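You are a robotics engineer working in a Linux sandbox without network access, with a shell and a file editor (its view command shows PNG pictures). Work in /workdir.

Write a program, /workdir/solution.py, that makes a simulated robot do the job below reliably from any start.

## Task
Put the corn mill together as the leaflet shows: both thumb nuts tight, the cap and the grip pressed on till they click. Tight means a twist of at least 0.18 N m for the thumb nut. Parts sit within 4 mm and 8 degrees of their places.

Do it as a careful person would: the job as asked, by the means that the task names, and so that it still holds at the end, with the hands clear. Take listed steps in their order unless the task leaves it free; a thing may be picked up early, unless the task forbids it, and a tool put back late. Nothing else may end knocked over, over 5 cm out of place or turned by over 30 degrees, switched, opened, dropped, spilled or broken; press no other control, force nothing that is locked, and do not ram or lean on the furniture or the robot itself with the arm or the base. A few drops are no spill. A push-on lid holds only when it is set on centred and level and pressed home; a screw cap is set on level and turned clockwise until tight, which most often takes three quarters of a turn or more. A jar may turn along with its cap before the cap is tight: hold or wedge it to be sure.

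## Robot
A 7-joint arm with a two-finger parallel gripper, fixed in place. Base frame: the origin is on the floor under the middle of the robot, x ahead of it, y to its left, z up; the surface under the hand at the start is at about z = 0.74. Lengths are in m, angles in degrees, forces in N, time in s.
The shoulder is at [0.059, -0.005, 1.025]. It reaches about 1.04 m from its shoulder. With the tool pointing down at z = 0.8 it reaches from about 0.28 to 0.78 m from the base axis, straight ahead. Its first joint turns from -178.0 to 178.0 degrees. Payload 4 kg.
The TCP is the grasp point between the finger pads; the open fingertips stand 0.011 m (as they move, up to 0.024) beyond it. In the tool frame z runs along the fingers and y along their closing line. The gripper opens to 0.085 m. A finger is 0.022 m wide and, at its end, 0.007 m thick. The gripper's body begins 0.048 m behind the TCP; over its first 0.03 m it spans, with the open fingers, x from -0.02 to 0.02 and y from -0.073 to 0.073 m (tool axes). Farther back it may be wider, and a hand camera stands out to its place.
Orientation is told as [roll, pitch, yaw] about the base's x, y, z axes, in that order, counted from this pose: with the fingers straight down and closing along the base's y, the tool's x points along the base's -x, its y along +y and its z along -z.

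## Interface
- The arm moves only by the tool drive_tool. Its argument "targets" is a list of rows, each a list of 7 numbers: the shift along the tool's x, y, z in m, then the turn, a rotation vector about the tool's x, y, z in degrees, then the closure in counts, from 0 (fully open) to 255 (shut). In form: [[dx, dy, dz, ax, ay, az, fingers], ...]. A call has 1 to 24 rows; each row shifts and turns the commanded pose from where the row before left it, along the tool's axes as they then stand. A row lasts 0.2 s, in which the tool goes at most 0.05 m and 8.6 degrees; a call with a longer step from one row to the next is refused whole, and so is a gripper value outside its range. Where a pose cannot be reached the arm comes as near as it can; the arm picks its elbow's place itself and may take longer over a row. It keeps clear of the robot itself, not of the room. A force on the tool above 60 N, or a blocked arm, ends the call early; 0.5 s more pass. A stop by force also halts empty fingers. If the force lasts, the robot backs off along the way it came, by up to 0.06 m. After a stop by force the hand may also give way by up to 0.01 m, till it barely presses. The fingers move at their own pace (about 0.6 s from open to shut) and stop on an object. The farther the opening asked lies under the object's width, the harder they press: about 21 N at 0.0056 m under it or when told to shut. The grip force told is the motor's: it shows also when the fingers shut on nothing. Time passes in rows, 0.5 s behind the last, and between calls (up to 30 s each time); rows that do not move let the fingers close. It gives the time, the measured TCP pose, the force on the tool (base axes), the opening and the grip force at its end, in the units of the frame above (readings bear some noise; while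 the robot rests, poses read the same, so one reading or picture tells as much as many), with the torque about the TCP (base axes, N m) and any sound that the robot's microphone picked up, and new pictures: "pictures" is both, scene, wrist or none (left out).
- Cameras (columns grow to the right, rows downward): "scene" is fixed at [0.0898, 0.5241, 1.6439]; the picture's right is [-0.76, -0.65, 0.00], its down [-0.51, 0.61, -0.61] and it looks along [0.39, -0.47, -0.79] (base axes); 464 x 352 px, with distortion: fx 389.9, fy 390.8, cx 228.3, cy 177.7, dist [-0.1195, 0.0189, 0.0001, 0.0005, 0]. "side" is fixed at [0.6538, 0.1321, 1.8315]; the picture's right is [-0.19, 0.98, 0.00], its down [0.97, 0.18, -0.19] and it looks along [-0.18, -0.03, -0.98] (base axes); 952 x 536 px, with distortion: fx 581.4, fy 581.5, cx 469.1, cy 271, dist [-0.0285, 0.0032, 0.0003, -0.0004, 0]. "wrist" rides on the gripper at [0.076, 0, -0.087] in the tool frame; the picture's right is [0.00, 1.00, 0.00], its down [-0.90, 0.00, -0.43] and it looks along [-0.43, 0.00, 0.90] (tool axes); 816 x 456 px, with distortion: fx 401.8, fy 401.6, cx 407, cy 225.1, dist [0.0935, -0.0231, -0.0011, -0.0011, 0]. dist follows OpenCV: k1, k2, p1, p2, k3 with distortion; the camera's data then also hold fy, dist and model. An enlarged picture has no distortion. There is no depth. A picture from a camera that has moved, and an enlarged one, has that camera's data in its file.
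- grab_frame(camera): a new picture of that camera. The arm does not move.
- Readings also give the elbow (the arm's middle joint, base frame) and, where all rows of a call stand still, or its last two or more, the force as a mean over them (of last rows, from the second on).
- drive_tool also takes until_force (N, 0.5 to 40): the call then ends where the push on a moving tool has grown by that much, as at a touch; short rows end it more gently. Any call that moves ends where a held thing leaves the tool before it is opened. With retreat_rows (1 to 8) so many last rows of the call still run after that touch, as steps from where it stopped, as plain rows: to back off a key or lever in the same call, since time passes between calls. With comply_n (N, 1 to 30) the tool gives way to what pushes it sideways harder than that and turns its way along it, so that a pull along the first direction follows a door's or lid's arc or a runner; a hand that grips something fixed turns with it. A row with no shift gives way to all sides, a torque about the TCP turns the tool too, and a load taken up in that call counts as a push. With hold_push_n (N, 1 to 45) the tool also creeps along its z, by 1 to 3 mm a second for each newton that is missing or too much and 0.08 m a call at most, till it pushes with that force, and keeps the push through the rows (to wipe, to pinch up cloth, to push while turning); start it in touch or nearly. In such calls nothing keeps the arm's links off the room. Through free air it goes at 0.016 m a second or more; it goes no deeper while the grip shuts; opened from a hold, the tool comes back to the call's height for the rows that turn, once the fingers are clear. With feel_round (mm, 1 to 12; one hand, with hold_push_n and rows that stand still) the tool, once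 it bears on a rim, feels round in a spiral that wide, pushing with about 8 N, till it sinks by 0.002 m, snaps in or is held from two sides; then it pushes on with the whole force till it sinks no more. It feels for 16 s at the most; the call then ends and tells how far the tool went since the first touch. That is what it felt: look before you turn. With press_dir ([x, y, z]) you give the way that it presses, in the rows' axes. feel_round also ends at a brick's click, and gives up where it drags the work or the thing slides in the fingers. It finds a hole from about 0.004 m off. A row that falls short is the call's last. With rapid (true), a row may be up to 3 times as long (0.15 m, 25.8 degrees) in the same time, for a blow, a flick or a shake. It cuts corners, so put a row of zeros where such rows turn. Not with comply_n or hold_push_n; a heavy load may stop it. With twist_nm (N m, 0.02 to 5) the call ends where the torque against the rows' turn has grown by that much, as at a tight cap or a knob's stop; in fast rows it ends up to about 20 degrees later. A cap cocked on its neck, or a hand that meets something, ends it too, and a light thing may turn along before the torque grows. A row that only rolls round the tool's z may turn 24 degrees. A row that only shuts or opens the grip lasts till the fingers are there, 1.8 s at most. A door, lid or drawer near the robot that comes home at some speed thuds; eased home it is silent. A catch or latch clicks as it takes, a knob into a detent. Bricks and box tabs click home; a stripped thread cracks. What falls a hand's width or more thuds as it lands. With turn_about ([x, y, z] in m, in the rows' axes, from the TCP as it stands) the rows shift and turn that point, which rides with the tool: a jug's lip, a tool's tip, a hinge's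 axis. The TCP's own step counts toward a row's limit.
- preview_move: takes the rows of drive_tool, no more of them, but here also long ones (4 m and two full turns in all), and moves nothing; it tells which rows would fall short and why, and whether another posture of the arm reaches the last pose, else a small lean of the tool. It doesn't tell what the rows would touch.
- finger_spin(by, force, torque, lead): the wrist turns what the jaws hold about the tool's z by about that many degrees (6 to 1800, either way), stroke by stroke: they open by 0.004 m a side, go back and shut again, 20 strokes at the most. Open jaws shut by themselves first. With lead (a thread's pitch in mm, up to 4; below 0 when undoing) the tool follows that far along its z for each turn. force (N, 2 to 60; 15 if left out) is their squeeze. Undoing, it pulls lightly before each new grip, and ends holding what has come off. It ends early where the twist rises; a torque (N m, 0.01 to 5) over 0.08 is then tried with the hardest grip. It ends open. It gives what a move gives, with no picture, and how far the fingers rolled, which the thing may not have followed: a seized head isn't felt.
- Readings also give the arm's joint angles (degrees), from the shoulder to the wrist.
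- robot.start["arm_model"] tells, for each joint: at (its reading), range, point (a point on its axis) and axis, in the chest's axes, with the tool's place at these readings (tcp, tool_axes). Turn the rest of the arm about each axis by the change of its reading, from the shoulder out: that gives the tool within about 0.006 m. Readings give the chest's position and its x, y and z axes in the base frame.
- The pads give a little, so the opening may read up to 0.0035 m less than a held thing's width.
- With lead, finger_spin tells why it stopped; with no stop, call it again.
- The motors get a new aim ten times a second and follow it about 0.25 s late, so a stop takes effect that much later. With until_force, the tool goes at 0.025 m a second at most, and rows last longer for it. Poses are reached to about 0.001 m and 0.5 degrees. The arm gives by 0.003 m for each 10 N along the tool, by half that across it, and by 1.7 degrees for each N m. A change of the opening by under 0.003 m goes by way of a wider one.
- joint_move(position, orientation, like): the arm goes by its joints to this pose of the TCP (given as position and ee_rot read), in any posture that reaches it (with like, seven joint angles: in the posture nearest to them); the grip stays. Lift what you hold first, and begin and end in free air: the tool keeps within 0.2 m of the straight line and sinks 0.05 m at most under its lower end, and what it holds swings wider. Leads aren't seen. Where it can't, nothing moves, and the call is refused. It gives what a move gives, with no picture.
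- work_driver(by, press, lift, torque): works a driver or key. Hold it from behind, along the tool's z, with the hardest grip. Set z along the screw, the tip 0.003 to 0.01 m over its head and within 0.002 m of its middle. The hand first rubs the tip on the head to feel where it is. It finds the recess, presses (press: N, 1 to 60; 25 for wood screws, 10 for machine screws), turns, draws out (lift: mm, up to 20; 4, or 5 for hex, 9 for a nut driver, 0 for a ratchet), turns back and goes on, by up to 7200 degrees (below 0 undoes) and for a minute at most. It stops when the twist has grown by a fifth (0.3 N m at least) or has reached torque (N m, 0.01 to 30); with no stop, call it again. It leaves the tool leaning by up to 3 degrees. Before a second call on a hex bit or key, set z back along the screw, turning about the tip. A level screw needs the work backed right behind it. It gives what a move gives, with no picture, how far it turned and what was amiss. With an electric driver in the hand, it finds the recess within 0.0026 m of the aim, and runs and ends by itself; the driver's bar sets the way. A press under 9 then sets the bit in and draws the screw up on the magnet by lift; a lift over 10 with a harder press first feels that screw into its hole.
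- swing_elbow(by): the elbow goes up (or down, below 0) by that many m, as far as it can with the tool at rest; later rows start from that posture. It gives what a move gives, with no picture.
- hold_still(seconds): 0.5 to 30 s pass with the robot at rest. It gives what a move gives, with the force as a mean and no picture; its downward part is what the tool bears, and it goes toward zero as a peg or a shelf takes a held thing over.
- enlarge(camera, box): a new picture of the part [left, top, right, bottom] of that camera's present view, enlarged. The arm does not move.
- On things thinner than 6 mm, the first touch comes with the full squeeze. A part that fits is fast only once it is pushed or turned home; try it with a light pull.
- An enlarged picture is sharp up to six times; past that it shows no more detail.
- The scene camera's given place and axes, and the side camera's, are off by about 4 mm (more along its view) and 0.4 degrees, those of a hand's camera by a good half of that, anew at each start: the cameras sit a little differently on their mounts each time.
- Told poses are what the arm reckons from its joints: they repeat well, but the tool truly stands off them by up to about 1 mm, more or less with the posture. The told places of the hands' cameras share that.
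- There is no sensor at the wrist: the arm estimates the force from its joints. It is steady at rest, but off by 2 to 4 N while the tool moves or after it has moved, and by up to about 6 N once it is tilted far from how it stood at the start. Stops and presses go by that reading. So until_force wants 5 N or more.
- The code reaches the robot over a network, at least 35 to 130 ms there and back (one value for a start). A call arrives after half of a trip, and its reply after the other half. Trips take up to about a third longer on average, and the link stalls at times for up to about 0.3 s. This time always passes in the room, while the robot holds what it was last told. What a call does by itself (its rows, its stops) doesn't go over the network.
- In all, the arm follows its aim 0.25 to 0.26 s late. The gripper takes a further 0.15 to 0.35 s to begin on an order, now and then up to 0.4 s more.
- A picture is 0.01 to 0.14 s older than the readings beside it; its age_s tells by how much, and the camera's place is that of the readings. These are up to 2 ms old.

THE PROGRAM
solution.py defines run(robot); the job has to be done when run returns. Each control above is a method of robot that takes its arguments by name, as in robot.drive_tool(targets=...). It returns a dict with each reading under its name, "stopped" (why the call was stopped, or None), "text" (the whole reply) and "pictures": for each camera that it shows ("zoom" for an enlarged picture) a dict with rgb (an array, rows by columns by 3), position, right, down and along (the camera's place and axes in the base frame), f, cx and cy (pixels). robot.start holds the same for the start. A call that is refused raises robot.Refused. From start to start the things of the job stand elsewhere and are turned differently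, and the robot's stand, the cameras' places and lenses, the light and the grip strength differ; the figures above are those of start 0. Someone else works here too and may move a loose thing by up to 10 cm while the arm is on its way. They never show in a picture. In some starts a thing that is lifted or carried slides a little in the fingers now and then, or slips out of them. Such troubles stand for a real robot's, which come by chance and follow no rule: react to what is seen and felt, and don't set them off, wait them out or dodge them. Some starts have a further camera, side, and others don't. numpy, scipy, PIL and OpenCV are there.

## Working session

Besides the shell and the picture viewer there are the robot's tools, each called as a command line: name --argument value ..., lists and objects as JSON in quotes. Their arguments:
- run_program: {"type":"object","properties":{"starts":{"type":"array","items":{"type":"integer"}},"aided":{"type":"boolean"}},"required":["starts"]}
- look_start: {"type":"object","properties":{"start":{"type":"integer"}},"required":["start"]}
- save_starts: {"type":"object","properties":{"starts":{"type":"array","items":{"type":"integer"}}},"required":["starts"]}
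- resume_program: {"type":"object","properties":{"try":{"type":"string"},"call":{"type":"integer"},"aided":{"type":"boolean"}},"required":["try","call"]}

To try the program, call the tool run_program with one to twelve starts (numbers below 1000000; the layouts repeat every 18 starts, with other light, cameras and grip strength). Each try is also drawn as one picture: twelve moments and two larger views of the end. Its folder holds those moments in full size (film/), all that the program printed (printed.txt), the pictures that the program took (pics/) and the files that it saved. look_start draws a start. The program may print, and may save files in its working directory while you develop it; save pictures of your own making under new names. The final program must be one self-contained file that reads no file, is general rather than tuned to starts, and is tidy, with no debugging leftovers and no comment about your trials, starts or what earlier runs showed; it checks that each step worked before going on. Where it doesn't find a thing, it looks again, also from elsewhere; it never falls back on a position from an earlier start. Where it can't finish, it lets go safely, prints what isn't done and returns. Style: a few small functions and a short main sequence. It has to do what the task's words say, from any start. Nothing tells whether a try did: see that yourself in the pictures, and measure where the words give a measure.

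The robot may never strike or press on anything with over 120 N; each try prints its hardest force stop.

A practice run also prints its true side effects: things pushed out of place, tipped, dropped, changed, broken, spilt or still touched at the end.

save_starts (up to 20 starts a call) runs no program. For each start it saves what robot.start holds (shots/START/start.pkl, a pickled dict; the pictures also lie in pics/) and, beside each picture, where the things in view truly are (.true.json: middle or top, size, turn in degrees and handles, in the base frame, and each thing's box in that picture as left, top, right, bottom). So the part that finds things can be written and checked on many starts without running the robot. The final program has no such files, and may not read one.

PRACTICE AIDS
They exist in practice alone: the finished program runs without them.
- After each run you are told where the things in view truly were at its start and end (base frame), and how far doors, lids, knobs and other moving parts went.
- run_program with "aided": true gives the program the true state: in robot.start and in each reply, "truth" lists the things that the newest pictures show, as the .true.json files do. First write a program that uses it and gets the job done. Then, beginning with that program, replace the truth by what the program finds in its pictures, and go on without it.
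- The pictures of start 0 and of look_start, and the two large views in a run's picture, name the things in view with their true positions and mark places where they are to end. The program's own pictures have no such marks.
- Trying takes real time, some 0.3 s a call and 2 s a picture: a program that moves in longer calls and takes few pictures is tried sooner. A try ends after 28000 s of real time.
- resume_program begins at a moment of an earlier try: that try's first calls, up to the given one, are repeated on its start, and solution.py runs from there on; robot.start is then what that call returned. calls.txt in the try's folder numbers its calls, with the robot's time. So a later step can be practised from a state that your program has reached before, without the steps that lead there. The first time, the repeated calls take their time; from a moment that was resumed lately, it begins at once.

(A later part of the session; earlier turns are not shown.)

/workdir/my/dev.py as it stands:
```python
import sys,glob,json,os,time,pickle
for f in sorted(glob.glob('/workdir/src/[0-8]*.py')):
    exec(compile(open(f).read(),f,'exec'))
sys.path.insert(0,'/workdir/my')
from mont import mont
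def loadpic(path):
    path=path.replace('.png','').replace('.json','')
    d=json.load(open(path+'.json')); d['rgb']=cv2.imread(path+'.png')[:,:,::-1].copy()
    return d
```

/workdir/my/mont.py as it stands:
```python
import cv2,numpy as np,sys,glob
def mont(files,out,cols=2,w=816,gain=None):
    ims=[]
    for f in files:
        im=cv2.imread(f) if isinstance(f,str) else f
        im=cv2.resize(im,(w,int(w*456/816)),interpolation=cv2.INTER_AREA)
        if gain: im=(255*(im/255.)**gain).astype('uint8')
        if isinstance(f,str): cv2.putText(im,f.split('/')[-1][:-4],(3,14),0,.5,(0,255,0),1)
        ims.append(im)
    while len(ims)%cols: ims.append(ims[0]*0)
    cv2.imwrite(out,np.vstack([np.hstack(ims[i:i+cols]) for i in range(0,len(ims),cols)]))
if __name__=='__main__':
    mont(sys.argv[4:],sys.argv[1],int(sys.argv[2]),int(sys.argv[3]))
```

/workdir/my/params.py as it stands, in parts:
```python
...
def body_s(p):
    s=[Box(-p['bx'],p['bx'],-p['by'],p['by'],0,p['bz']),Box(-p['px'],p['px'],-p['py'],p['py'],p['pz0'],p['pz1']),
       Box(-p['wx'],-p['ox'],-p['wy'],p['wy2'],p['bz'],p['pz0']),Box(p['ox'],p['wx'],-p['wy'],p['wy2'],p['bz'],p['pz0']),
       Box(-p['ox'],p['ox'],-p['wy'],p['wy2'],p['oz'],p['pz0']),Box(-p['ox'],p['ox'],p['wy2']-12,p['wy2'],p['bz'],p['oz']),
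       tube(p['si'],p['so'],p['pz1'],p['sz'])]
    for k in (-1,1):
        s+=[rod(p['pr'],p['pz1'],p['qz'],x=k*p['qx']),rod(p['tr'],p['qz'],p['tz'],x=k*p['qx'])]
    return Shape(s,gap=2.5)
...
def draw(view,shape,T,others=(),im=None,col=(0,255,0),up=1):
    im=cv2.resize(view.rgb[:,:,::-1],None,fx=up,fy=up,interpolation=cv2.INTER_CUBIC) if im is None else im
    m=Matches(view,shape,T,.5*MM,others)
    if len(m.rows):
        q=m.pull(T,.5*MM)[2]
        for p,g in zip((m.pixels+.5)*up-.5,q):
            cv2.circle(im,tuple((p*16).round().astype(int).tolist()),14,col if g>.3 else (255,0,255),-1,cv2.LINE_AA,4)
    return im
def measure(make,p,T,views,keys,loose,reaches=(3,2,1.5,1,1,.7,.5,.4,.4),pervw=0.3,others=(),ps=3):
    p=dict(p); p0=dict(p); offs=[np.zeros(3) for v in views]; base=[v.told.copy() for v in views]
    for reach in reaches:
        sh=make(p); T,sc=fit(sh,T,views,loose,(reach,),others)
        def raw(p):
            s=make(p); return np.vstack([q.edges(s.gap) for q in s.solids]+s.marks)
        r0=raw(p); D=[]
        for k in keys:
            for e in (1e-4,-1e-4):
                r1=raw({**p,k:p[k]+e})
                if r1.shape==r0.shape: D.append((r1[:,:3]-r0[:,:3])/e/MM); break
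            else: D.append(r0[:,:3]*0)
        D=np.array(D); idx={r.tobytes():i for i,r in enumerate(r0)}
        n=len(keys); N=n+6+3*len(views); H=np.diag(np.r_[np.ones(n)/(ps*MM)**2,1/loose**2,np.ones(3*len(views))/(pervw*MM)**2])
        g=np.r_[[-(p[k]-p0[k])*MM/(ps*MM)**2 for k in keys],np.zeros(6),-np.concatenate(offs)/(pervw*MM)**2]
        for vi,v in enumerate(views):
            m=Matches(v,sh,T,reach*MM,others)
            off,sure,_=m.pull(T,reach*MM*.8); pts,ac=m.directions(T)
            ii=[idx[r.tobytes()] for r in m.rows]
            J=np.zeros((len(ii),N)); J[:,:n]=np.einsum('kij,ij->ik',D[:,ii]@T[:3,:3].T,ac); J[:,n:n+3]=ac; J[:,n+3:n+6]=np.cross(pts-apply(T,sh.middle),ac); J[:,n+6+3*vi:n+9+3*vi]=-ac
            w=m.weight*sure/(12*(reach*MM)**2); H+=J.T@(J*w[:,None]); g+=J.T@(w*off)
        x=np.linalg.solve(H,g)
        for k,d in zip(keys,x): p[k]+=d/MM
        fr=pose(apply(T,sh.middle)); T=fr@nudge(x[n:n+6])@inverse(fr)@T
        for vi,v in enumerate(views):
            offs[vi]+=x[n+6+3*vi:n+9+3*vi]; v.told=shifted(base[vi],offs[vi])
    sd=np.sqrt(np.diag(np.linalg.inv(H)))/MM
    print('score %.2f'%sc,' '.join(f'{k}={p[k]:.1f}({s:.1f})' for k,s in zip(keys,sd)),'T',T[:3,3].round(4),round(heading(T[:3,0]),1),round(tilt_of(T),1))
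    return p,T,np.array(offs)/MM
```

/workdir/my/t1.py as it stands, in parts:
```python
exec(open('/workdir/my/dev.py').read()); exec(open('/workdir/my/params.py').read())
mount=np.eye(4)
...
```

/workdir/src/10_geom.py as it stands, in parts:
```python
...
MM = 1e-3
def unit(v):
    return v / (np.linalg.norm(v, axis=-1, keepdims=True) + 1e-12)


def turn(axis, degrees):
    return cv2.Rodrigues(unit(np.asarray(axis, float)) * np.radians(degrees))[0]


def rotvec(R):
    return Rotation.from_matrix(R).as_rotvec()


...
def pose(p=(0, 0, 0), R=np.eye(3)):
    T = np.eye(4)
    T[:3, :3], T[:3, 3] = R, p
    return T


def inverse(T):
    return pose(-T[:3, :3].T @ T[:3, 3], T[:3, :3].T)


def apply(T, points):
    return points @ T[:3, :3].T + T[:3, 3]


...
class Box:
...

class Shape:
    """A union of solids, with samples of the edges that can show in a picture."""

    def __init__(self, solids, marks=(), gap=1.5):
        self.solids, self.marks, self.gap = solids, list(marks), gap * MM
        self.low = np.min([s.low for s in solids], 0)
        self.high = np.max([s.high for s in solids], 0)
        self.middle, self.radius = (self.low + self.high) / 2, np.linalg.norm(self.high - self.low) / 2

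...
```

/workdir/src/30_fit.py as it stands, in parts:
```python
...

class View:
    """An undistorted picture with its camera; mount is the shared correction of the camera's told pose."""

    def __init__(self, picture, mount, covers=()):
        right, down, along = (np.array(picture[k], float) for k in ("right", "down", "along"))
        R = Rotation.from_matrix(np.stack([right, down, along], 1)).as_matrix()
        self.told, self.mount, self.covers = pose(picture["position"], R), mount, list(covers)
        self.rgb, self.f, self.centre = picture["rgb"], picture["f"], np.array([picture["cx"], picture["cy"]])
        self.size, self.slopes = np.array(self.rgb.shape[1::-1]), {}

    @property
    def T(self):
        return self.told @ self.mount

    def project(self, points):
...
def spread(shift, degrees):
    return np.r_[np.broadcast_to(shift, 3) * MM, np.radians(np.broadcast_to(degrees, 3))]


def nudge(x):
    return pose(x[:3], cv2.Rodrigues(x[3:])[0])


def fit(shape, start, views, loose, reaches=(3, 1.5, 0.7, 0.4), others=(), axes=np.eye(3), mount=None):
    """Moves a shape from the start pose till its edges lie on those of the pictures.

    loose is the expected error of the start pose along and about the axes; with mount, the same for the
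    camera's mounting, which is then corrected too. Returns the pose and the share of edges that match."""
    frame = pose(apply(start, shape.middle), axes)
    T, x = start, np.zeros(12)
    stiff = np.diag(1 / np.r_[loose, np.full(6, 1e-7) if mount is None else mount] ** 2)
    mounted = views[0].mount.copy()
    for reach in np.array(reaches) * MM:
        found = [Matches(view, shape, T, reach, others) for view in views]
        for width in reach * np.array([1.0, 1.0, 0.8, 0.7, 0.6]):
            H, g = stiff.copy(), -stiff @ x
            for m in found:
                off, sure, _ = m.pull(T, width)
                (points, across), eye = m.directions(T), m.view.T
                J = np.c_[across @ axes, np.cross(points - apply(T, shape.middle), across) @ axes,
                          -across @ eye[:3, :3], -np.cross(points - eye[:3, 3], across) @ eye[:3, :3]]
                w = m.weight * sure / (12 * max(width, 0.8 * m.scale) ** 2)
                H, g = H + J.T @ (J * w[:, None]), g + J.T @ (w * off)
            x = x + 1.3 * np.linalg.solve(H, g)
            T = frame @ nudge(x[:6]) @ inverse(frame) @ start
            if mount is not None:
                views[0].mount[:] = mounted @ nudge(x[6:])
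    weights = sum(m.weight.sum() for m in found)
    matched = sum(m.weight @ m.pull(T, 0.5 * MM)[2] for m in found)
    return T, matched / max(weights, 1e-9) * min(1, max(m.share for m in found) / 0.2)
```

View /workdir/my/m.png

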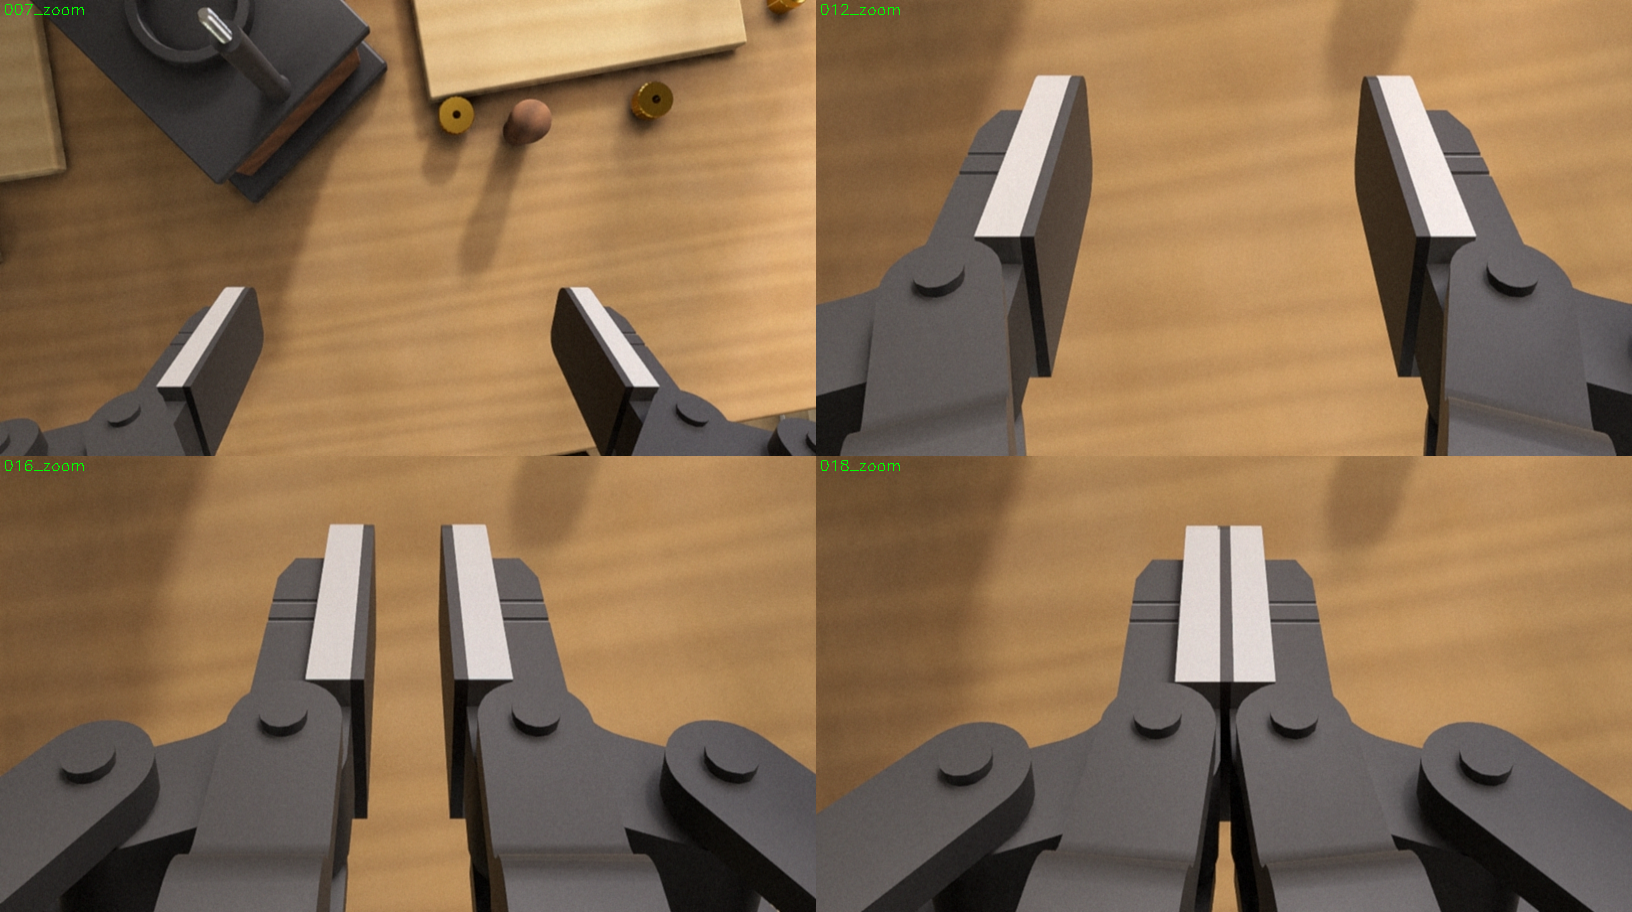

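```bash
cd /workdir
python3 - <<'E'
import re
s=open('/workdir/src/30_fit.py').read()
s=s.replace('''class View:
    """An undistorted picture with its camera; mount is the shared correction of the camera's told pose."""
''','''class Mount:
    """The correction of the hand camera's told pose, and how well it is known."""

    def __init__(self):
        self.T, self.stiff = np.eye(4), np.diag(1 / spread(2.5, 0.3) ** 2)


class View:
    """An undistorted picture with its camera; covers are the posed shapes that may hide things in it."""
''')
s=s.replace("return self.told @ self.mount\n","return self.told @ self.mount.T\n")
s=s.replace("axes=np.eye(3), mount=None):","axes=np.eye(3), learn=False):")
s=s.replace('''with mount, the same for the
    camera's mounting, which is then corrected too. Returns''','''with learn, the camera's
    mount is corrected too. Returns''')
s=s.replace('''    stiff = np.diag(1 / np.r_[loose, np.full(6, 1e-7) if mount is None else mount] ** 2)
    mounted = views[0].mount.copy()
''','''    mount, mounted = views[0].mount, views[0].mount.T
    stiff = np.diag(1 / np.r_[loose, np.full(6, 1e-7)] ** 2)
    if learn:
        stiff[6:, 6:] = mount.stiff
''')
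s=s.replace('''            if mount is not None:
                views[0].mount[:] = mounted @ nudge(x[6:])
''','''            if learn:
                mount.T = mounted @ nudge(x[6:])
    if learn:
        mount.stiff = np.linalg.inv(np.linalg.inv(H)[6:, 6:] + np.diag(spread(0.1, 0.03) ** 2))
''')
open('/workdir/src/30_fit.py','w').write(s)
s=open('/workdir/src/10_geom.py').read()
s=s.replace('''class Shape:''','''def seam(start, end, normal):
    """The edge rows of a straight mark on a face."""
    start, end = np.array(start) * MM, np.array(end) * MM
    count = int(np.linalg.norm(end - start) / (1.5 * MM) + 0.73)
    return np.array([[*(start + s * (end - start)), *unit(end - start), *normal, *normal, 1,
                      np.linalg.norm(end - start) / count] for s in (np.arange(count) + 0.5) / count])


class Shape:''')
open('/workdir/src/10_geom.py','w').write(s)
s=open('/workdir/my/params.py').read()
s=s.replace("others=(),ps=3):","others=(),ps=3,learn=False):")
s=s.replace("    for reach in reaches:\n        sh=make(p); T,sc","    mx=np.zeros(6); m0=views[0].mount.T.copy()\n    for reach in reaches:\n        sh=make(p); T,sc")
s=s.replace("N=n+6+3*len(views); H=np.diag(np.r_[np.ones(n)/(ps*MM)**2,1/loose**2,np.ones(3*len(views))/(pervw*MM)**2])","N=n+12+3*len(views); H=np.diag(np.r_[np.ones(n)/(ps*MM)**2,1/loose**2,np.ones(3*len(views))/(pervw*MM)**2,np.full(6,1e14)])\n        if learn: H[-6:,-6:]=views[0].mount.stiff")
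s=s.replace("-np.concatenate(offs)/(pervw*MM)**2]","-np.concatenate(offs)/(pervw*MM)**2,-H[-6:,-6:]@mx]")
s=s.replace("            w=m.weight*sure/(12*(reach","            J[:,-6:]=np.c_[-ac@v.T[:3,:3],-np.cross(pts-v.T[:3,3],ac)@v.T[:3,:3]]\n            w=m.weight*sure/(12*(reach")
s=s.replace("        for k,d in zip(keys,x): p[k]+=d/MM\n","        for k,d in zip(keys,x): p[k]+=d/MM\n        mx+=x[-6:]; views[0].mount.T=m0@nudge(mx)\n")
s=s.replace("    return p,T,np.array","    if learn: print('mount',pm(views[0].mount))\n    return p,T,np.array")
s+='''
def pm(m): return (m.T[:3,3]/MM).round(2),np.degrees(rotvec(m.T[:3,:3])).round(2)
def undist(d):
    if 'dist' not in d: return d
    K=np.array([[d['f'],0,d['cx']],[0,d['fy'],d['cy']],[0,0,1]]); K2=K.copy(); K2[1,1]=d['f']
    d=dict(d); d['rgb']=cv2.undistort(d['rgb'],K,np.array(d['dist']),None,K2); return d
def tipz(w): return 24.1-(57-np.sqrt(57**2-((w-11)/2)**2))
CAM=pose([.076,0,-.087],np.array([[0,1,0],[-.9027,0,-.4303],[-.4303,0,.9027]]).T)
def pads_s(p):
    w=p['w']; t=tipz(w); s=[];m=[]
    for k in (-1,1):
        y=sorted([k*(w/2+p['a']),k*(w/2+p['b'])])
        s.append(Box(-p['x2'],p['x'],*y,t-p['l'],t-p['t']))
        m.append(seam([p['x'],k*(w/2+p['c']),t-p['l']],[p['x'],k*(w/2+p['c']),t-p['t']],X))
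    return Shape(s,m,1.0)
pads_p=dict(w=85,a=0,b=7.5,c=1.5,x=11,x2=11,l=37.5,t=2)
'''
open('/workdir/my/params.py','w').write(s)
E
cat > my/t2.py <<'E'
exec(open('/workdir/my/dev.py').read()); exec(open('/workdir/my/params.py').read())
mount=Mount()
views=[View(loadpic(f'runs/005_start9/pics/{i:03d}_zoom'),mount) for i in (6,12,18,24,30,36,42,48)]
T=pose([0.61,-0.019,0.74],turn(Z,-90)); p=dict(bx=85,by=75,bz=12,px=82.5,py=66.5,pz0=73,pz1=81,wx=70,wy=60,wy2=60,ox=30,oz=54,si=29.6,so=36.4,sz=91,pr=7,qz=152,qx=69,tr=3,tz=171)
T,sc=fit(body_s(p),T,views,spread([5,5,.01],[.01,.01,2]),(3,2,1,1,.7),learn=True); print(sc,pm(mount)); mount.stiff=Mount().stiff
p,T,offs=measure(body_s,p,T,views,[k for k in p if k not in ('tr','bx','by')],spread([5,5,.01],[.01,.01,2]),reaches=(1.5,1,1,.7,.7,.5,.5,.4,.4,.4),pervw=.3,learn=True)
print(offs.round(1).tolist())
pickle.dump(mount.T,open('my/mount9.pkl','wb'))
vs=[View(undist(loadpic(f'runs/005_start9/pics/{i:03d}_wrist')),mount) for i in (5,23,61)]
for v in vs:
    measure(pads_s,pads_p,v.told@inverse(CAM),[v],list('abclt')+['x2'],spread(.01,.01),pervw=.01)
    Tt,sc=fit(pads_s(pads_p),v.told@inverse(CAM),[v],spread(3,.01),axes=(v.told@inverse(CAM))[:3,:3]); print((inverse(v.told@inverse(CAM))@Tt)[:3,3]/MM,sc)
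mount=Mount(); ims=[]
for i,w in zip((7,10,12,14,16,18),(85.2,64,42,21.1,10,0)):
    f=sorted(glob.glob('runs/006_start12/pics/*zoom.png'))[len(ims)]
    v=View(loadpic(f),mount); Tt=v.told@inverse(CAM)
    _,sc=fit(pads_s({**pads_p,'w':w}),Tt,[v],spread(.01,.01),learn=True); print(w,sc,pm(mount))
    q,_,_=measure(pads_s,{**pads_p,'w':w},Tt,[v],list('abclt')+['x2'],spread(.01,.01),pervw=.01,reaches=(1,.7,.5,.3))
    ims.append(draw(v,pads_s(q),Tt))
mont(ims[2:4],'my/m.png')
E
python3 my/t2.py
```

```text
0.6243580784894127 (array([ 0.75, -4.89,  2.22]), array([-0.49,  0.32, -0.45]))
score 0.72 bz=12.3(0.2) px=82.4(0.1) py=66.4(0.1) pz0=74.4(0.2) pz1=82.5(0.2) wx=70.5(0.2) wy=60.6(0.1) wy2=60.7(0.4) ox=30.2(0.2) oz=55.8(0.4) si=29.4(0.1) so=36.3(0.0) sz=92.1(0.2) pr=7.0(0.0) qz=153.4(0.3) qx=69.0(0.1) tz=171.5(0.3) T [ 0.6096 -0.0179  0.74  ] -89.9 0.1
mount (array([ 0.27, -2.74,  1.13]), array([-0.23,  0.4 , -0.59]))
[[-0.1, -0.1, -0.1], [-0.1, 0.1, 0.1], [0.1, 0.4, -0.5], [0.2, -0.1, 0.1], [-0.2, 0.1, 0.2], [-0.3, -0.4, 0.2], [0.2, 0.1, 0.0], [0.2, -0.2, -0.3]]
score 0.70 a=2.1(0.2) b=9.2(0.2) c=3.7(0.2) l=38.2(0.3) t=-0.4(0.7) x2=11.6(0.6) T [ 0.5796 -0.0189  1.0387] 0.0 155.0
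[ 3.17520445 -0.2680814  -3.29033984] 0.6464320408285031
score 0.64 a=2.2(0.2) b=9.2(0.2) c=3.1(0.2) l=38.2(0.3) t=0.4(0.8) x2=11.7(0.6) T [0.6099 0.0458 1.0311] 89.9 179.8
[ 3.3710796  -0.2582365  -3.26261412] 0.6370678969839688
score 0.68 a=2.1(0.2) b=9.3(0.2) c=3.8(0.2) l=38.2(0.3) t=1.0(0.7) x2=11.6(0.6) T [0.437  0.062  0.9252] -146.2 170.0
[ 3.14078097 -0.20899133 -3.2057625 ] 0.6399060216145261
85.2 0.7172531284229762 (array([-0.28,  1.56,  1.88]), array([0.14, 0.01, 0.01]))
score 0.83 a=0.1(0.1) b=6.7(0.2) c=1.6(0.2) l=37.2(0.2) t=0.3(0.6) x2=10.8(0.4) T [0.3716 0.0062 0.9591] -10.0 155.1
64 0.7021226807580039 (array([-0.4 ,  1.65,  2.04]), array([ 0.15,  0.04, -0.  ]))
score 0.81 a=0.1(0.1) b=6.8(0.2) c=1.7(0.2) l=37.6(0.2) t=1.6(0.7) x2=10.7(0.4) T [0.3716 0.0062 0.9591] -10.0 155.1
42 0.698085172662476 (array([-0.47,  1.65,  2.16]), array([ 0.13,  0.07, -0.01]))
score 0.83 a=0.0(0.1) b=6.8(0.2) c=1.7(0.2) l=37.8(0.3) t=2.8(0.6) x2=10.5(0.5) T [0.3716 0.0061 0.9591] -10.0 155.1
21.1 0.7048924351431106 (array([-0.52,  1.64,  2.2 ]), array([ 0.15,  0.09, -0.02]))
score 0.84 a=0.0(0.1) b=6.7(0.2) c=1.6(0.2) l=37.7(0.3) t=3.2(0.7) x2=10.6(0.7) T [0.3716 0.0062 0.9591] -10.0 155.1
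10 0.6969998582053225 (array([-0.58,  1.65,  2.21]), array([ 0.17,  0.11, -0.03]))
score 0.85 a=0.1(0.1) b=6.8(0.2) c=1.6(0.2) l=37.6(0.4) t=3.2(0.7) x2=10.7(0.7) T [0.3716 0.0062 0.9591] -10.0 155.1
0 0.24115888070831645 (array([-0.48,  1.61,  2.2 ]), array([ 0.18,  0.11, -0.02]))
score 0.65 a=0.0(3.0) b=5.7(0.2) c=0.8(0.2) l=37.6(0.4) t=3.3(0.7) x2=10.8(1.0) T [0.3716 0.0062 0.9591] -10.0 155.1
```

View /workdir/my/m.png

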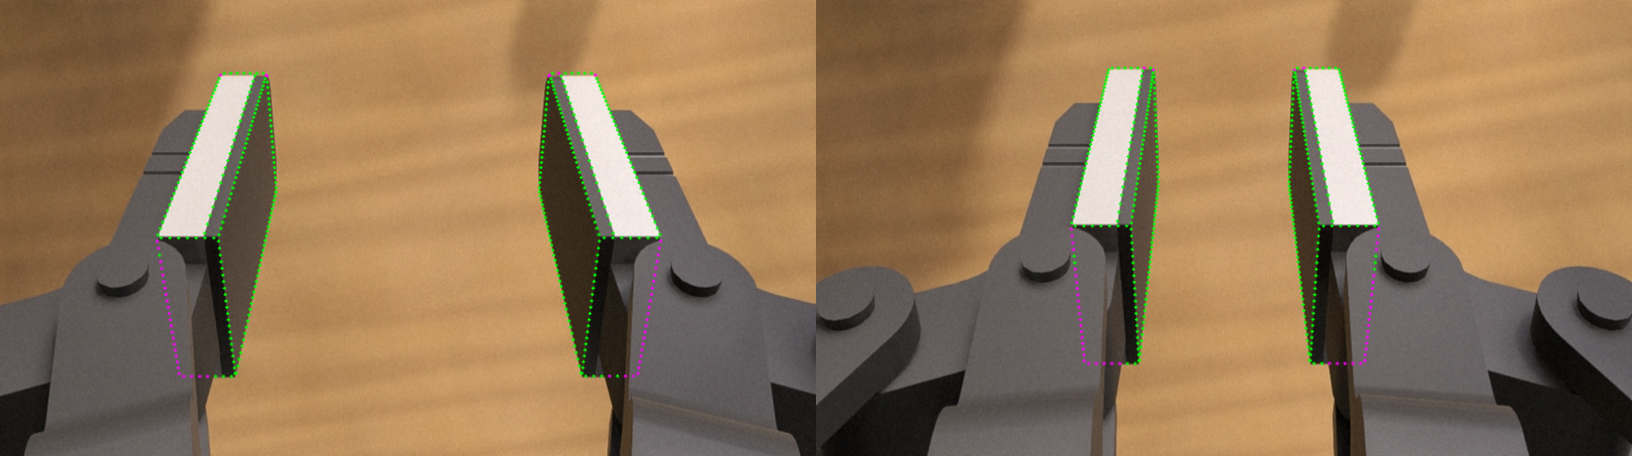

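```bash
cd /workdir; cat > my/t3.py <<'E'
exec(open('/workdir/my/dev.py').read()); exec(open('/workdir/my/params.py').read())
R0=np.diag([-1.,1,-1])
pp=dict(w=85.15,a=0,b=6.75,c=1.6,x=11,x2=11,l=37.5,t=2.5)
for s in range(18):
    d=pickle.load(open(f'shots/{s}/start.pkl','rb'))
    Tt=pose(d['position'],Rotation.from_euler('xyz',d['ee_rot'],degrees=True).as_matrix()@R0)
    mount=Mount(); v=View(undist(d['pictures']['wrist']),mount)
    C=inverse(Tt)@v.told
    _,sc=fit(pads_s(pp),Tt,[v],spread(.01,.01),(4,3,2,1,.5,.4),learn=True)
    print(s,(C[:3,3]/MM).round(1),np.degrees(rotvec(CAM[:3,:3].T@C[:3,:3])).round(2),d['pictures']['wrist']['cx'],d['pictures']['wrist']['dist'][0],round(sc,2),pm(mount))
E
python3 my/t3.py
```

```text
0 [ 76.1   0.5 -87.8] [-0.   -0.06 -0.03] 407.0 0.0935 0.69 (array([2.08, 0.02, 1.31]), array([ 0.03,  0.1 , -0.16]))
1 [ 76.1   0.3 -87.8] [ 0.02 -0.02  0.02] 407.0 0.0935 0.67 (array([0.14, 0.38, 1.22]), array([ 0.05,  0.04, -0.11]))
2 [ 75.1   0.3 -87.9] [-0.04  0.01 -0.08] 407.0 0.0935 0.7 (array([-0.21,  0.08, -0.53]), array([-0.05,  0.05, -0.06]))
3 [ 76.2   0.7 -87.5] [ 0.01 -0.06  0.02] 407.0 0.0935 0.69 (array([-0.08, -0.53, -4.84]), array([ 0.09, -0.02, -0.  ]))
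4 [ 75.4  -0.7 -87.7] [-0.01 -0.03 -0.08] 407.0 0.0935 0.69 (array([ 0.02,  1.59, -1.63]), array([0.01, 0.19, 0.11]))
5 [ 75.1  -0.8 -87.5] [-0.08  0.   -0.07] 407.0 0.0935 0.74 (array([-1.01, -1.54, -1.03]), array([ 0.  , -0.05,  0.01]))
6 [ 74.9   0.1 -87.7] [ 0.1   0.02 -0.08] 407.0 0.0935 0.74 (array([-1.01,  0.45, -0.41]), array([-0.11, -0.  , -0.06]))
7 [ 75.6   0.6 -87.4] [ 0.05 -0.06  0.06] 407.0 0.0935 0.71 (array([-2.33,  2.74, -3.69]), array([-0.06,  0.04, -0.02]))
8 [ 75.3   0.7 -87.9] [ 0.04  0.02 -0.01] 407.0 0.0935 0.75 (array([-2.19,  0.1 , -2.25]), array([ 0.04,  0.02, -0.01]))
9 [ 76.2   0.4 -87.4] [-0.08  0.03  0.04] 407.0 0.0935 0.75 (array([ 1.03, -0.93,  5.79]), array([ 0.08,  0.07, -0.22]))
10 [ 75.   -0.2 -87.5] [0.05 0.07 0.  ] 407.0 0.0935 0.71 (array([ 1.83, -2.98, -2.67]), array([0.07, 0.11, 0.03]))
11 [ 76.    0.4 -87.5] [0.04 0.01 0.02] 407.0 0.0935 0.71 (array([-0.68, -0.12,  4.41]), array([0.05, 0.  , 0.01]))
12 [ 75.4   0.8 -87.6] [-0.01  0.   -0.02] 407.0 0.0935 0.73 (array([-1.28,  0.83,  2.23]), array([ 0.03,  0.08, -0.06]))
13 [ 75.3  -0.4 -87.7] [ 0.05 -0.03 -0.1 ] 407.0 0.0935 0.71 (array([ 0.86, -1.22, -2.93]), array([ 0.02, -0.02, -0.06]))
14 [ 75.4  -0.9 -87.9] [ 0.04  0.03 -0.04] 407.0 0.0935 0.7 (array([ 2.22, -1.8 ,  1.94]), array([-0.04,  0.08, -0.09]))
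15 [ 76.    0.2 -87.3] [ 0.01 -0.08  0.04] 407.0 0.0935 0.68 (array([ 1.6 ,  0.08, -0.88]), array([ 0.08,  0.05, -0.09]))
16 [ 75.8   0.8 -87.8] [-0.11  0.07  0.02] 407.0 0.0935 0.71 (array([-0.17, -1.68, -1.21]), array([ 0.05,  0.02, -0.05]))
17 [ 76.    0.8 -87.4] [-0.01  0.04  0.03] 407.0 0.0935 0.71 (array([ 0.22, -0.26, -0.33]), array([ 0.13,  0.08, -0.15]))
```

```bash
cd /workdir; cat > my/t2.py <<'E'
exec(open('/workdir/my/dev.py').read()); exec(open('/workdir/my/params.py').read())
R0=np.diag([-1.,1,-1])
pp=dict(w=85.15,a=0,b=6.75,c=1.6,x=11,x2=11,l=37.5,t=2.5)
import re
rd=[eval('['+re.sub(r'\] \[','],[',l.split('->')[1].strip().split(' ',1)[1])+']') for l in open('runs/005_start9/printed.txt') if '->' in l]
fs=sorted(glob.glob('runs/005_start9/pics/*zoom.png'))
tools=[pose(r[0],Rotation.from_euler('xyz',r[1],degrees=True).as_matrix()@R0) for r in rd]
for Tt,f in zip(tools,fs):
    v=View(loadpic(f),Mount()); C=inverse(Tt)@v.told
    print((C[:3,3]/MM).round(1),((v.told[:3,3]-apply(Tt,np.array([75.5,0,-87.6])*MM))/MM).round(1),np.degrees(rotvec(CAM[:3,:3].T@C[:3,:3])).round(2))
for usetool in (0,1):
    mount=Mount()
    views=[View(loadpic(f),mount) for f in fs[:8]]
    if usetool:
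        for v,Tt in zip(views,tools): v.told[:3,3]=Tt[:3,3]+v.told[:3,:3]@CAM[:3,:3].T@CAM[:3,3]
    v=View(undist(loadpic(f'runs/005_start9/pics/005_wrist')),mount)
    _,sc=fit(pads_s(pp),v.told@inverse(CAM),[v],spread(.01,.01),(4,3,2,1,.5,.4),learn=True); print(sc,pm(mount))
    T=pose([0.61,-0.019,0.74],turn(Z,-90)); p=dict(bx=85,by=75,bz=12,px=82.5,py=66.5,pz0=73,pz1=81,wx=70,wy=60,wy2=60,ox=30,oz=54,si=29.6,so=36.4,sz=91,pr=7,qz=152,qx=69,tr=3,tz=171)
    T,sc=fit(body_s(p),T,views,spread([5,5,3],[.01,.01,2]),(3,2,1,1,.7),learn=True); print(sc,pm(mount),T[:3,3]); T[2,3]=.74
    p,T,offs=measure(body_s,p,T,views,[k for k in p if k not in ('tr',)],spread([5,5,.01],[.01,.01,2]),reaches=(3,2,1.5,1,1,.7,.7,.5,.5,.4,.4,.4),pervw=.3,learn=True)
    print(offs.round(1).tolist())
E
python3 my/t2.py
```

```text
[ 75.5  -0.6 -87.6] [ 0.   0.6 -0. ] [ 0.12 -0.07 -0.05]
[ 75.   -0.6 -87.6] [-0.5  0.6  0. ] [ 0.1  -0.06 -0.07]
[ 75.2   0.5 -87.7] [-0.5  0.3  0.1] [-0.1  -0.07 -0.03]
[ 76.3  -0.4 -87.8] [-0.4  0.8  0.2] [0.05 0.03 0.01]
[ 75.9   0.3 -87.7] [-0.5  0.2  0.1] [-0.07 -0.01  0.03]
[ 75.8   0.4 -87.8] [-0.4  0.2  0. ] [-0.05  0.07  0.05]
[ 76.2  -0.1 -87.8] [-0.6  0.4 -0.1] [-0.01  0.05  0.05]
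[ 75.1   0.5 -87.6] [-0.3  0.5  0.2] [-0.1  -0.05 -0.02]
[ 75.7   0.6 -87.5] [-0.5  0.3 -0.1] [-0.1   0.    0.03]
[ 75.9   0.7 -87.4] [-0.7  0.3 -0.1] [-0.14  0.02  0.01]
[ 75.5   1.  -87.5] [-0.6  0.7 -0.1] [-0.1  -0.03  0.03]
[ 75.6   0.4 -87.6] [-0.4  0.2 -0. ] [-0.07  0.03 -0.  ]
[ 76.1   0.4 -87.7] [-0.6  0.3 -0.2] [-0.09  0.03  0.02]
[ 75.6   0.5 -88.1] [-0.4  0.5  0.4] [-0.04  0.09  0.02]
[ 76.4   0.3 -87.6] [-0.9  0.2  0.1] [-0.09  0.1   0.07]
[ 75.9   0.3 -87.7] [-0.4  0.3 -0.1] [-0.09  0.11  0.05]
[ 76.2   0.7 -87.4] [-0.7  0.7 -0.1] [-0.08  0.01  0.02]
[ 75.8   0.9 -87.5] [-0.5  0.8 -0.2] [-0.11 -0.02  0.05]
[ 76.    0.3 -87.6] [-0.4  0.4 -0.2] [-0.01  0.03  0.02]
[ 76.2   0.4 -87.6] [-0.7  0.4  0.1] [-0.05  0.11 -0.01]
0.7521102058346788 (array([ 1.59, -0.92,  5.32]), array([ 0.02,  0.1 , -0.08]))
0.6107565640575757 (array([ 1.07, -1.6 ,  2.9 ]), array([ 0.  ,  0.27, -0.32])) [ 0.60968814 -0.0179626   0.74066408]
score 0.72 bx=84.6(0.1) by=74.8(0.1) bz=12.3(0.2) px=82.0(0.1) py=66.0(0.1) pz0=74.4(0.2) pz1=82.4(0.2) wx=70.2(0.2) wy=60.3(0.1) wy2=60.5(0.3) ox=30.0(0.2) oz=55.9(0.4) si=29.2(0.0) so=36.1(0.0) sz=91.9(0.2) pr=6.9(0.0) qz=153.1(0.2) qx=68.6(0.1) tz=171.4(0.3) T [ 0.6097 -0.0178  0.74  ] -90.1 0.1
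mount (array([ 0.92, -1.78,  2.87]), array([-0.06,  0.28, -0.41]))
[[-0.1, -0.0, -0.2], [-0.0, 0.1, 0.1], [0.1, 0.4, -0.5], [0.2, -0.1, 0.0], [-0.2, 0.1, 0.2], [-0.4, -0.4, 0.1], [0.1, 0.2, 0.1], [0.2, -0.3, -0.2]]
0.7521102058346788 (array([ 1.59, -0.92,  5.32]), array([ 0.02,  0.1 , -0.08]))
0.6143044578884529 (array([ 1.06, -1.59,  3.09]), array([-0.04,  0.25, -0.35])) [ 0.61006122 -0.01855251  0.73987982]
score 0.72 bx=84.5(0.1) by=74.7(0.1) bz=12.1(0.2) px=81.8(0.1) py=66.0(0.1) pz0=74.0(0.2) pz1=82.0(0.2) wx=70.1(0.2) wy=60.3(0.1) wy2=60.4(0.3) ox=30.0(0.2) oz=55.6(0.4) si=29.2(0.0) so=36.1(0.0) sz=91.5(0.2) pr=6.9(0.0) qz=152.6(0.2) qx=68.6(0.1) tz=170.8(0.3) T [ 0.61   -0.0184  0.74  ] -90.1 0.1
mount (array([ 0.92, -1.67,  3.07]), array([-0.1 ,  0.26, -0.41]))
[[0.1, 0.0, -0.2], [-0.2, 0.1, 0.1], [-0.1, 0.5, -0.4], [0.3, -0.1, 0.0], [-0.1, -0.1, 0.3], [-0.4, -0.4, 0.1], [0.1, 0.1, -0.0], [0.2, -0.1, 0.0]]
```

```bash
cd /workdir; cat > my/t2.py <<'E'
exec(open('/workdir/my/dev.py').read()); exec(open('/workdir/my/params.py').read())
pp=dict(w=85.15,a=0,b=6.75,c=1.6,x=11,x2=11,l=37.5,t=2.5)
fs=sorted(glob.glob('runs/005_start9/pics/*zoom.png'))
for fk in (.985,.9925,1,1.0075):
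    mount=Mount()
    views=[View(loadpic(f),mount) for f in fs[:8]]
    v=View(undist(loadpic(f'runs/005_start9/pics/005_wrist')),mount)
    for u in views+[v]: u.f*=fk
    _,sc=fit(pads_s(pp),v.told@inverse(CAM),[v],spread(.01,.01),(4,3,2,1,.5,.4),learn=True); print(fk,sc,pm(mount))
    if fk==1: im=draw(v,pads_s(pp),v.told@inverse(CAM),up=2)[500:]; cv2.imwrite('my/m.png',im); print(np.sqrt(np.diag(np.linalg.inv(mount.stiff))))
    T=pose([0.6097,-0.018,0.74],turn(Z,-90)); p=dict(bx=85,by=75,bz=12,px=82,py=66,pz0=74,pz1=82,wx=70,wy=60,wy2=60,ox=30,oz=56,si=29,so=36,sz=92,pr=7,qz=153,qx=68.5,tr=3,tz=171)
    p,T,offs=measure(body_s,p,T,views,[k for k in p if k not in ('tr',)],spread([5,5,.01],[.01,.01,2]),reaches=(2,1.5,1,1,.7,.7,.5,.5,.4,.4,.4),pervw=.3,learn=True)
    print(np.sqrt((offs**2).mean(0)))
E
python3 my/t2.py
```

```text
0.985 0.7488845121611143 (array([ 1.58, -0.97,  6.54]), array([-0.07,  0.13, -0.05]))
score 0.71 bx=85.0(0.1) by=75.1(0.1) bz=12.5(0.2) px=82.1(0.1) py=66.1(0.1) pz0=74.9(0.2) pz1=83.0(0.2) wx=70.3(0.2) wy=60.7(0.1) wy2=60.8(0.4) ox=30.2(0.2) oz=56.7(0.4) si=29.3(0.0) so=36.1(0.0) sz=92.5(0.2) pr=6.9(0.0) qz=153.6(0.2) qx=68.6(0.1) tz=171.7(0.3) T [ 0.6096 -0.0178  0.74  ] -90.1 0.1
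mount (array([ 1.  , -1.26,  6.51]), array([-0.03,  0.27, -0.41]))
[0.23247375 0.22924242 0.2503165 ]
0.9925 0.7521097452972718 (array([ 1.58, -0.95,  5.93]), array([-0.03,  0.12, -0.06]))
score 0.72 bx=84.5(0.1) by=74.6(0.1) bz=12.5(0.2) px=81.7(0.1) py=65.8(0.1) pz0=74.7(0.2) pz1=82.6(0.2) wx=70.0(0.2) wy=60.3(0.1) wy2=60.5(0.3) ox=30.0(0.2) oz=56.4(0.4) si=29.1(0.0) so=36.0(0.0) sz=92.1(0.2) pr=6.9(0.0) qz=153.1(0.2) qx=68.3(0.1) tz=171.2(0.3) T [ 0.6096 -0.0178  0.74  ] -90.1 0.1
mount (array([ 0.99, -1.29,  5.9 ]), array([-0.02,  0.27, -0.41]))
[0.23807639 0.24961068 0.24926736]
1 0.7521102058346788 (array([ 1.59, -0.92,  5.32]), array([ 0.02,  0.1 , -0.08]))
[0.00051171 0.00041525 0.00021764 0.00440957 0.00399907 0.00278267]
score 0.72 bx=84.1(0.1) by=74.3(0.1) bz=12.5(0.2) px=81.6(0.1) py=65.7(0.1) pz0=74.6(0.2) pz1=81.7(0.2) wx=69.8(0.2) wy=60.0(0.1) wy2=60.0(0.3) ox=29.9(0.2) oz=56.0(0.4) si=29.0(0.0) so=35.8(0.0) sz=91.7(0.2) pr=6.9(0.0) qz=152.5(0.2) qx=68.1(0.1) tz=170.7(0.3) T [ 0.6097 -0.0178  0.74  ] -90.2 0.1
mount (array([ 1.01, -1.18,  5.28]), array([ 0.04,  0.26, -0.39]))
[0.25999163 0.25178446 0.25567439]
1.0075 0.752163207832729 (array([ 1.58, -0.9 ,  4.71]), array([ 0.06,  0.09, -0.1 ]))
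score 0.72 bx=83.7(0.1) by=74.0(0.1) bz=12.4(0.2) px=81.3(0.1) py=65.4(0.1) pz0=74.4(0.2) pz1=81.2(0.2) wx=69.4(0.2) wy=59.7(0.1) wy2=59.6(0.3) ox=29.7(0.2) oz=55.7(0.4) si=28.9(0.1) so=35.7(0.0) sz=91.3(0.2) pr=6.8(0.0) qz=151.9(0.2) qx=67.9(0.1) tz=170.2(0.3) T [ 0.6098 -0.0178  0.74  ] -90.2 0.1
mount (array([ 1.02, -1.15,  4.65]), array([ 0.08,  0.26, -0.39]))
[0.26428686 0.27229707 0.26007728]
```

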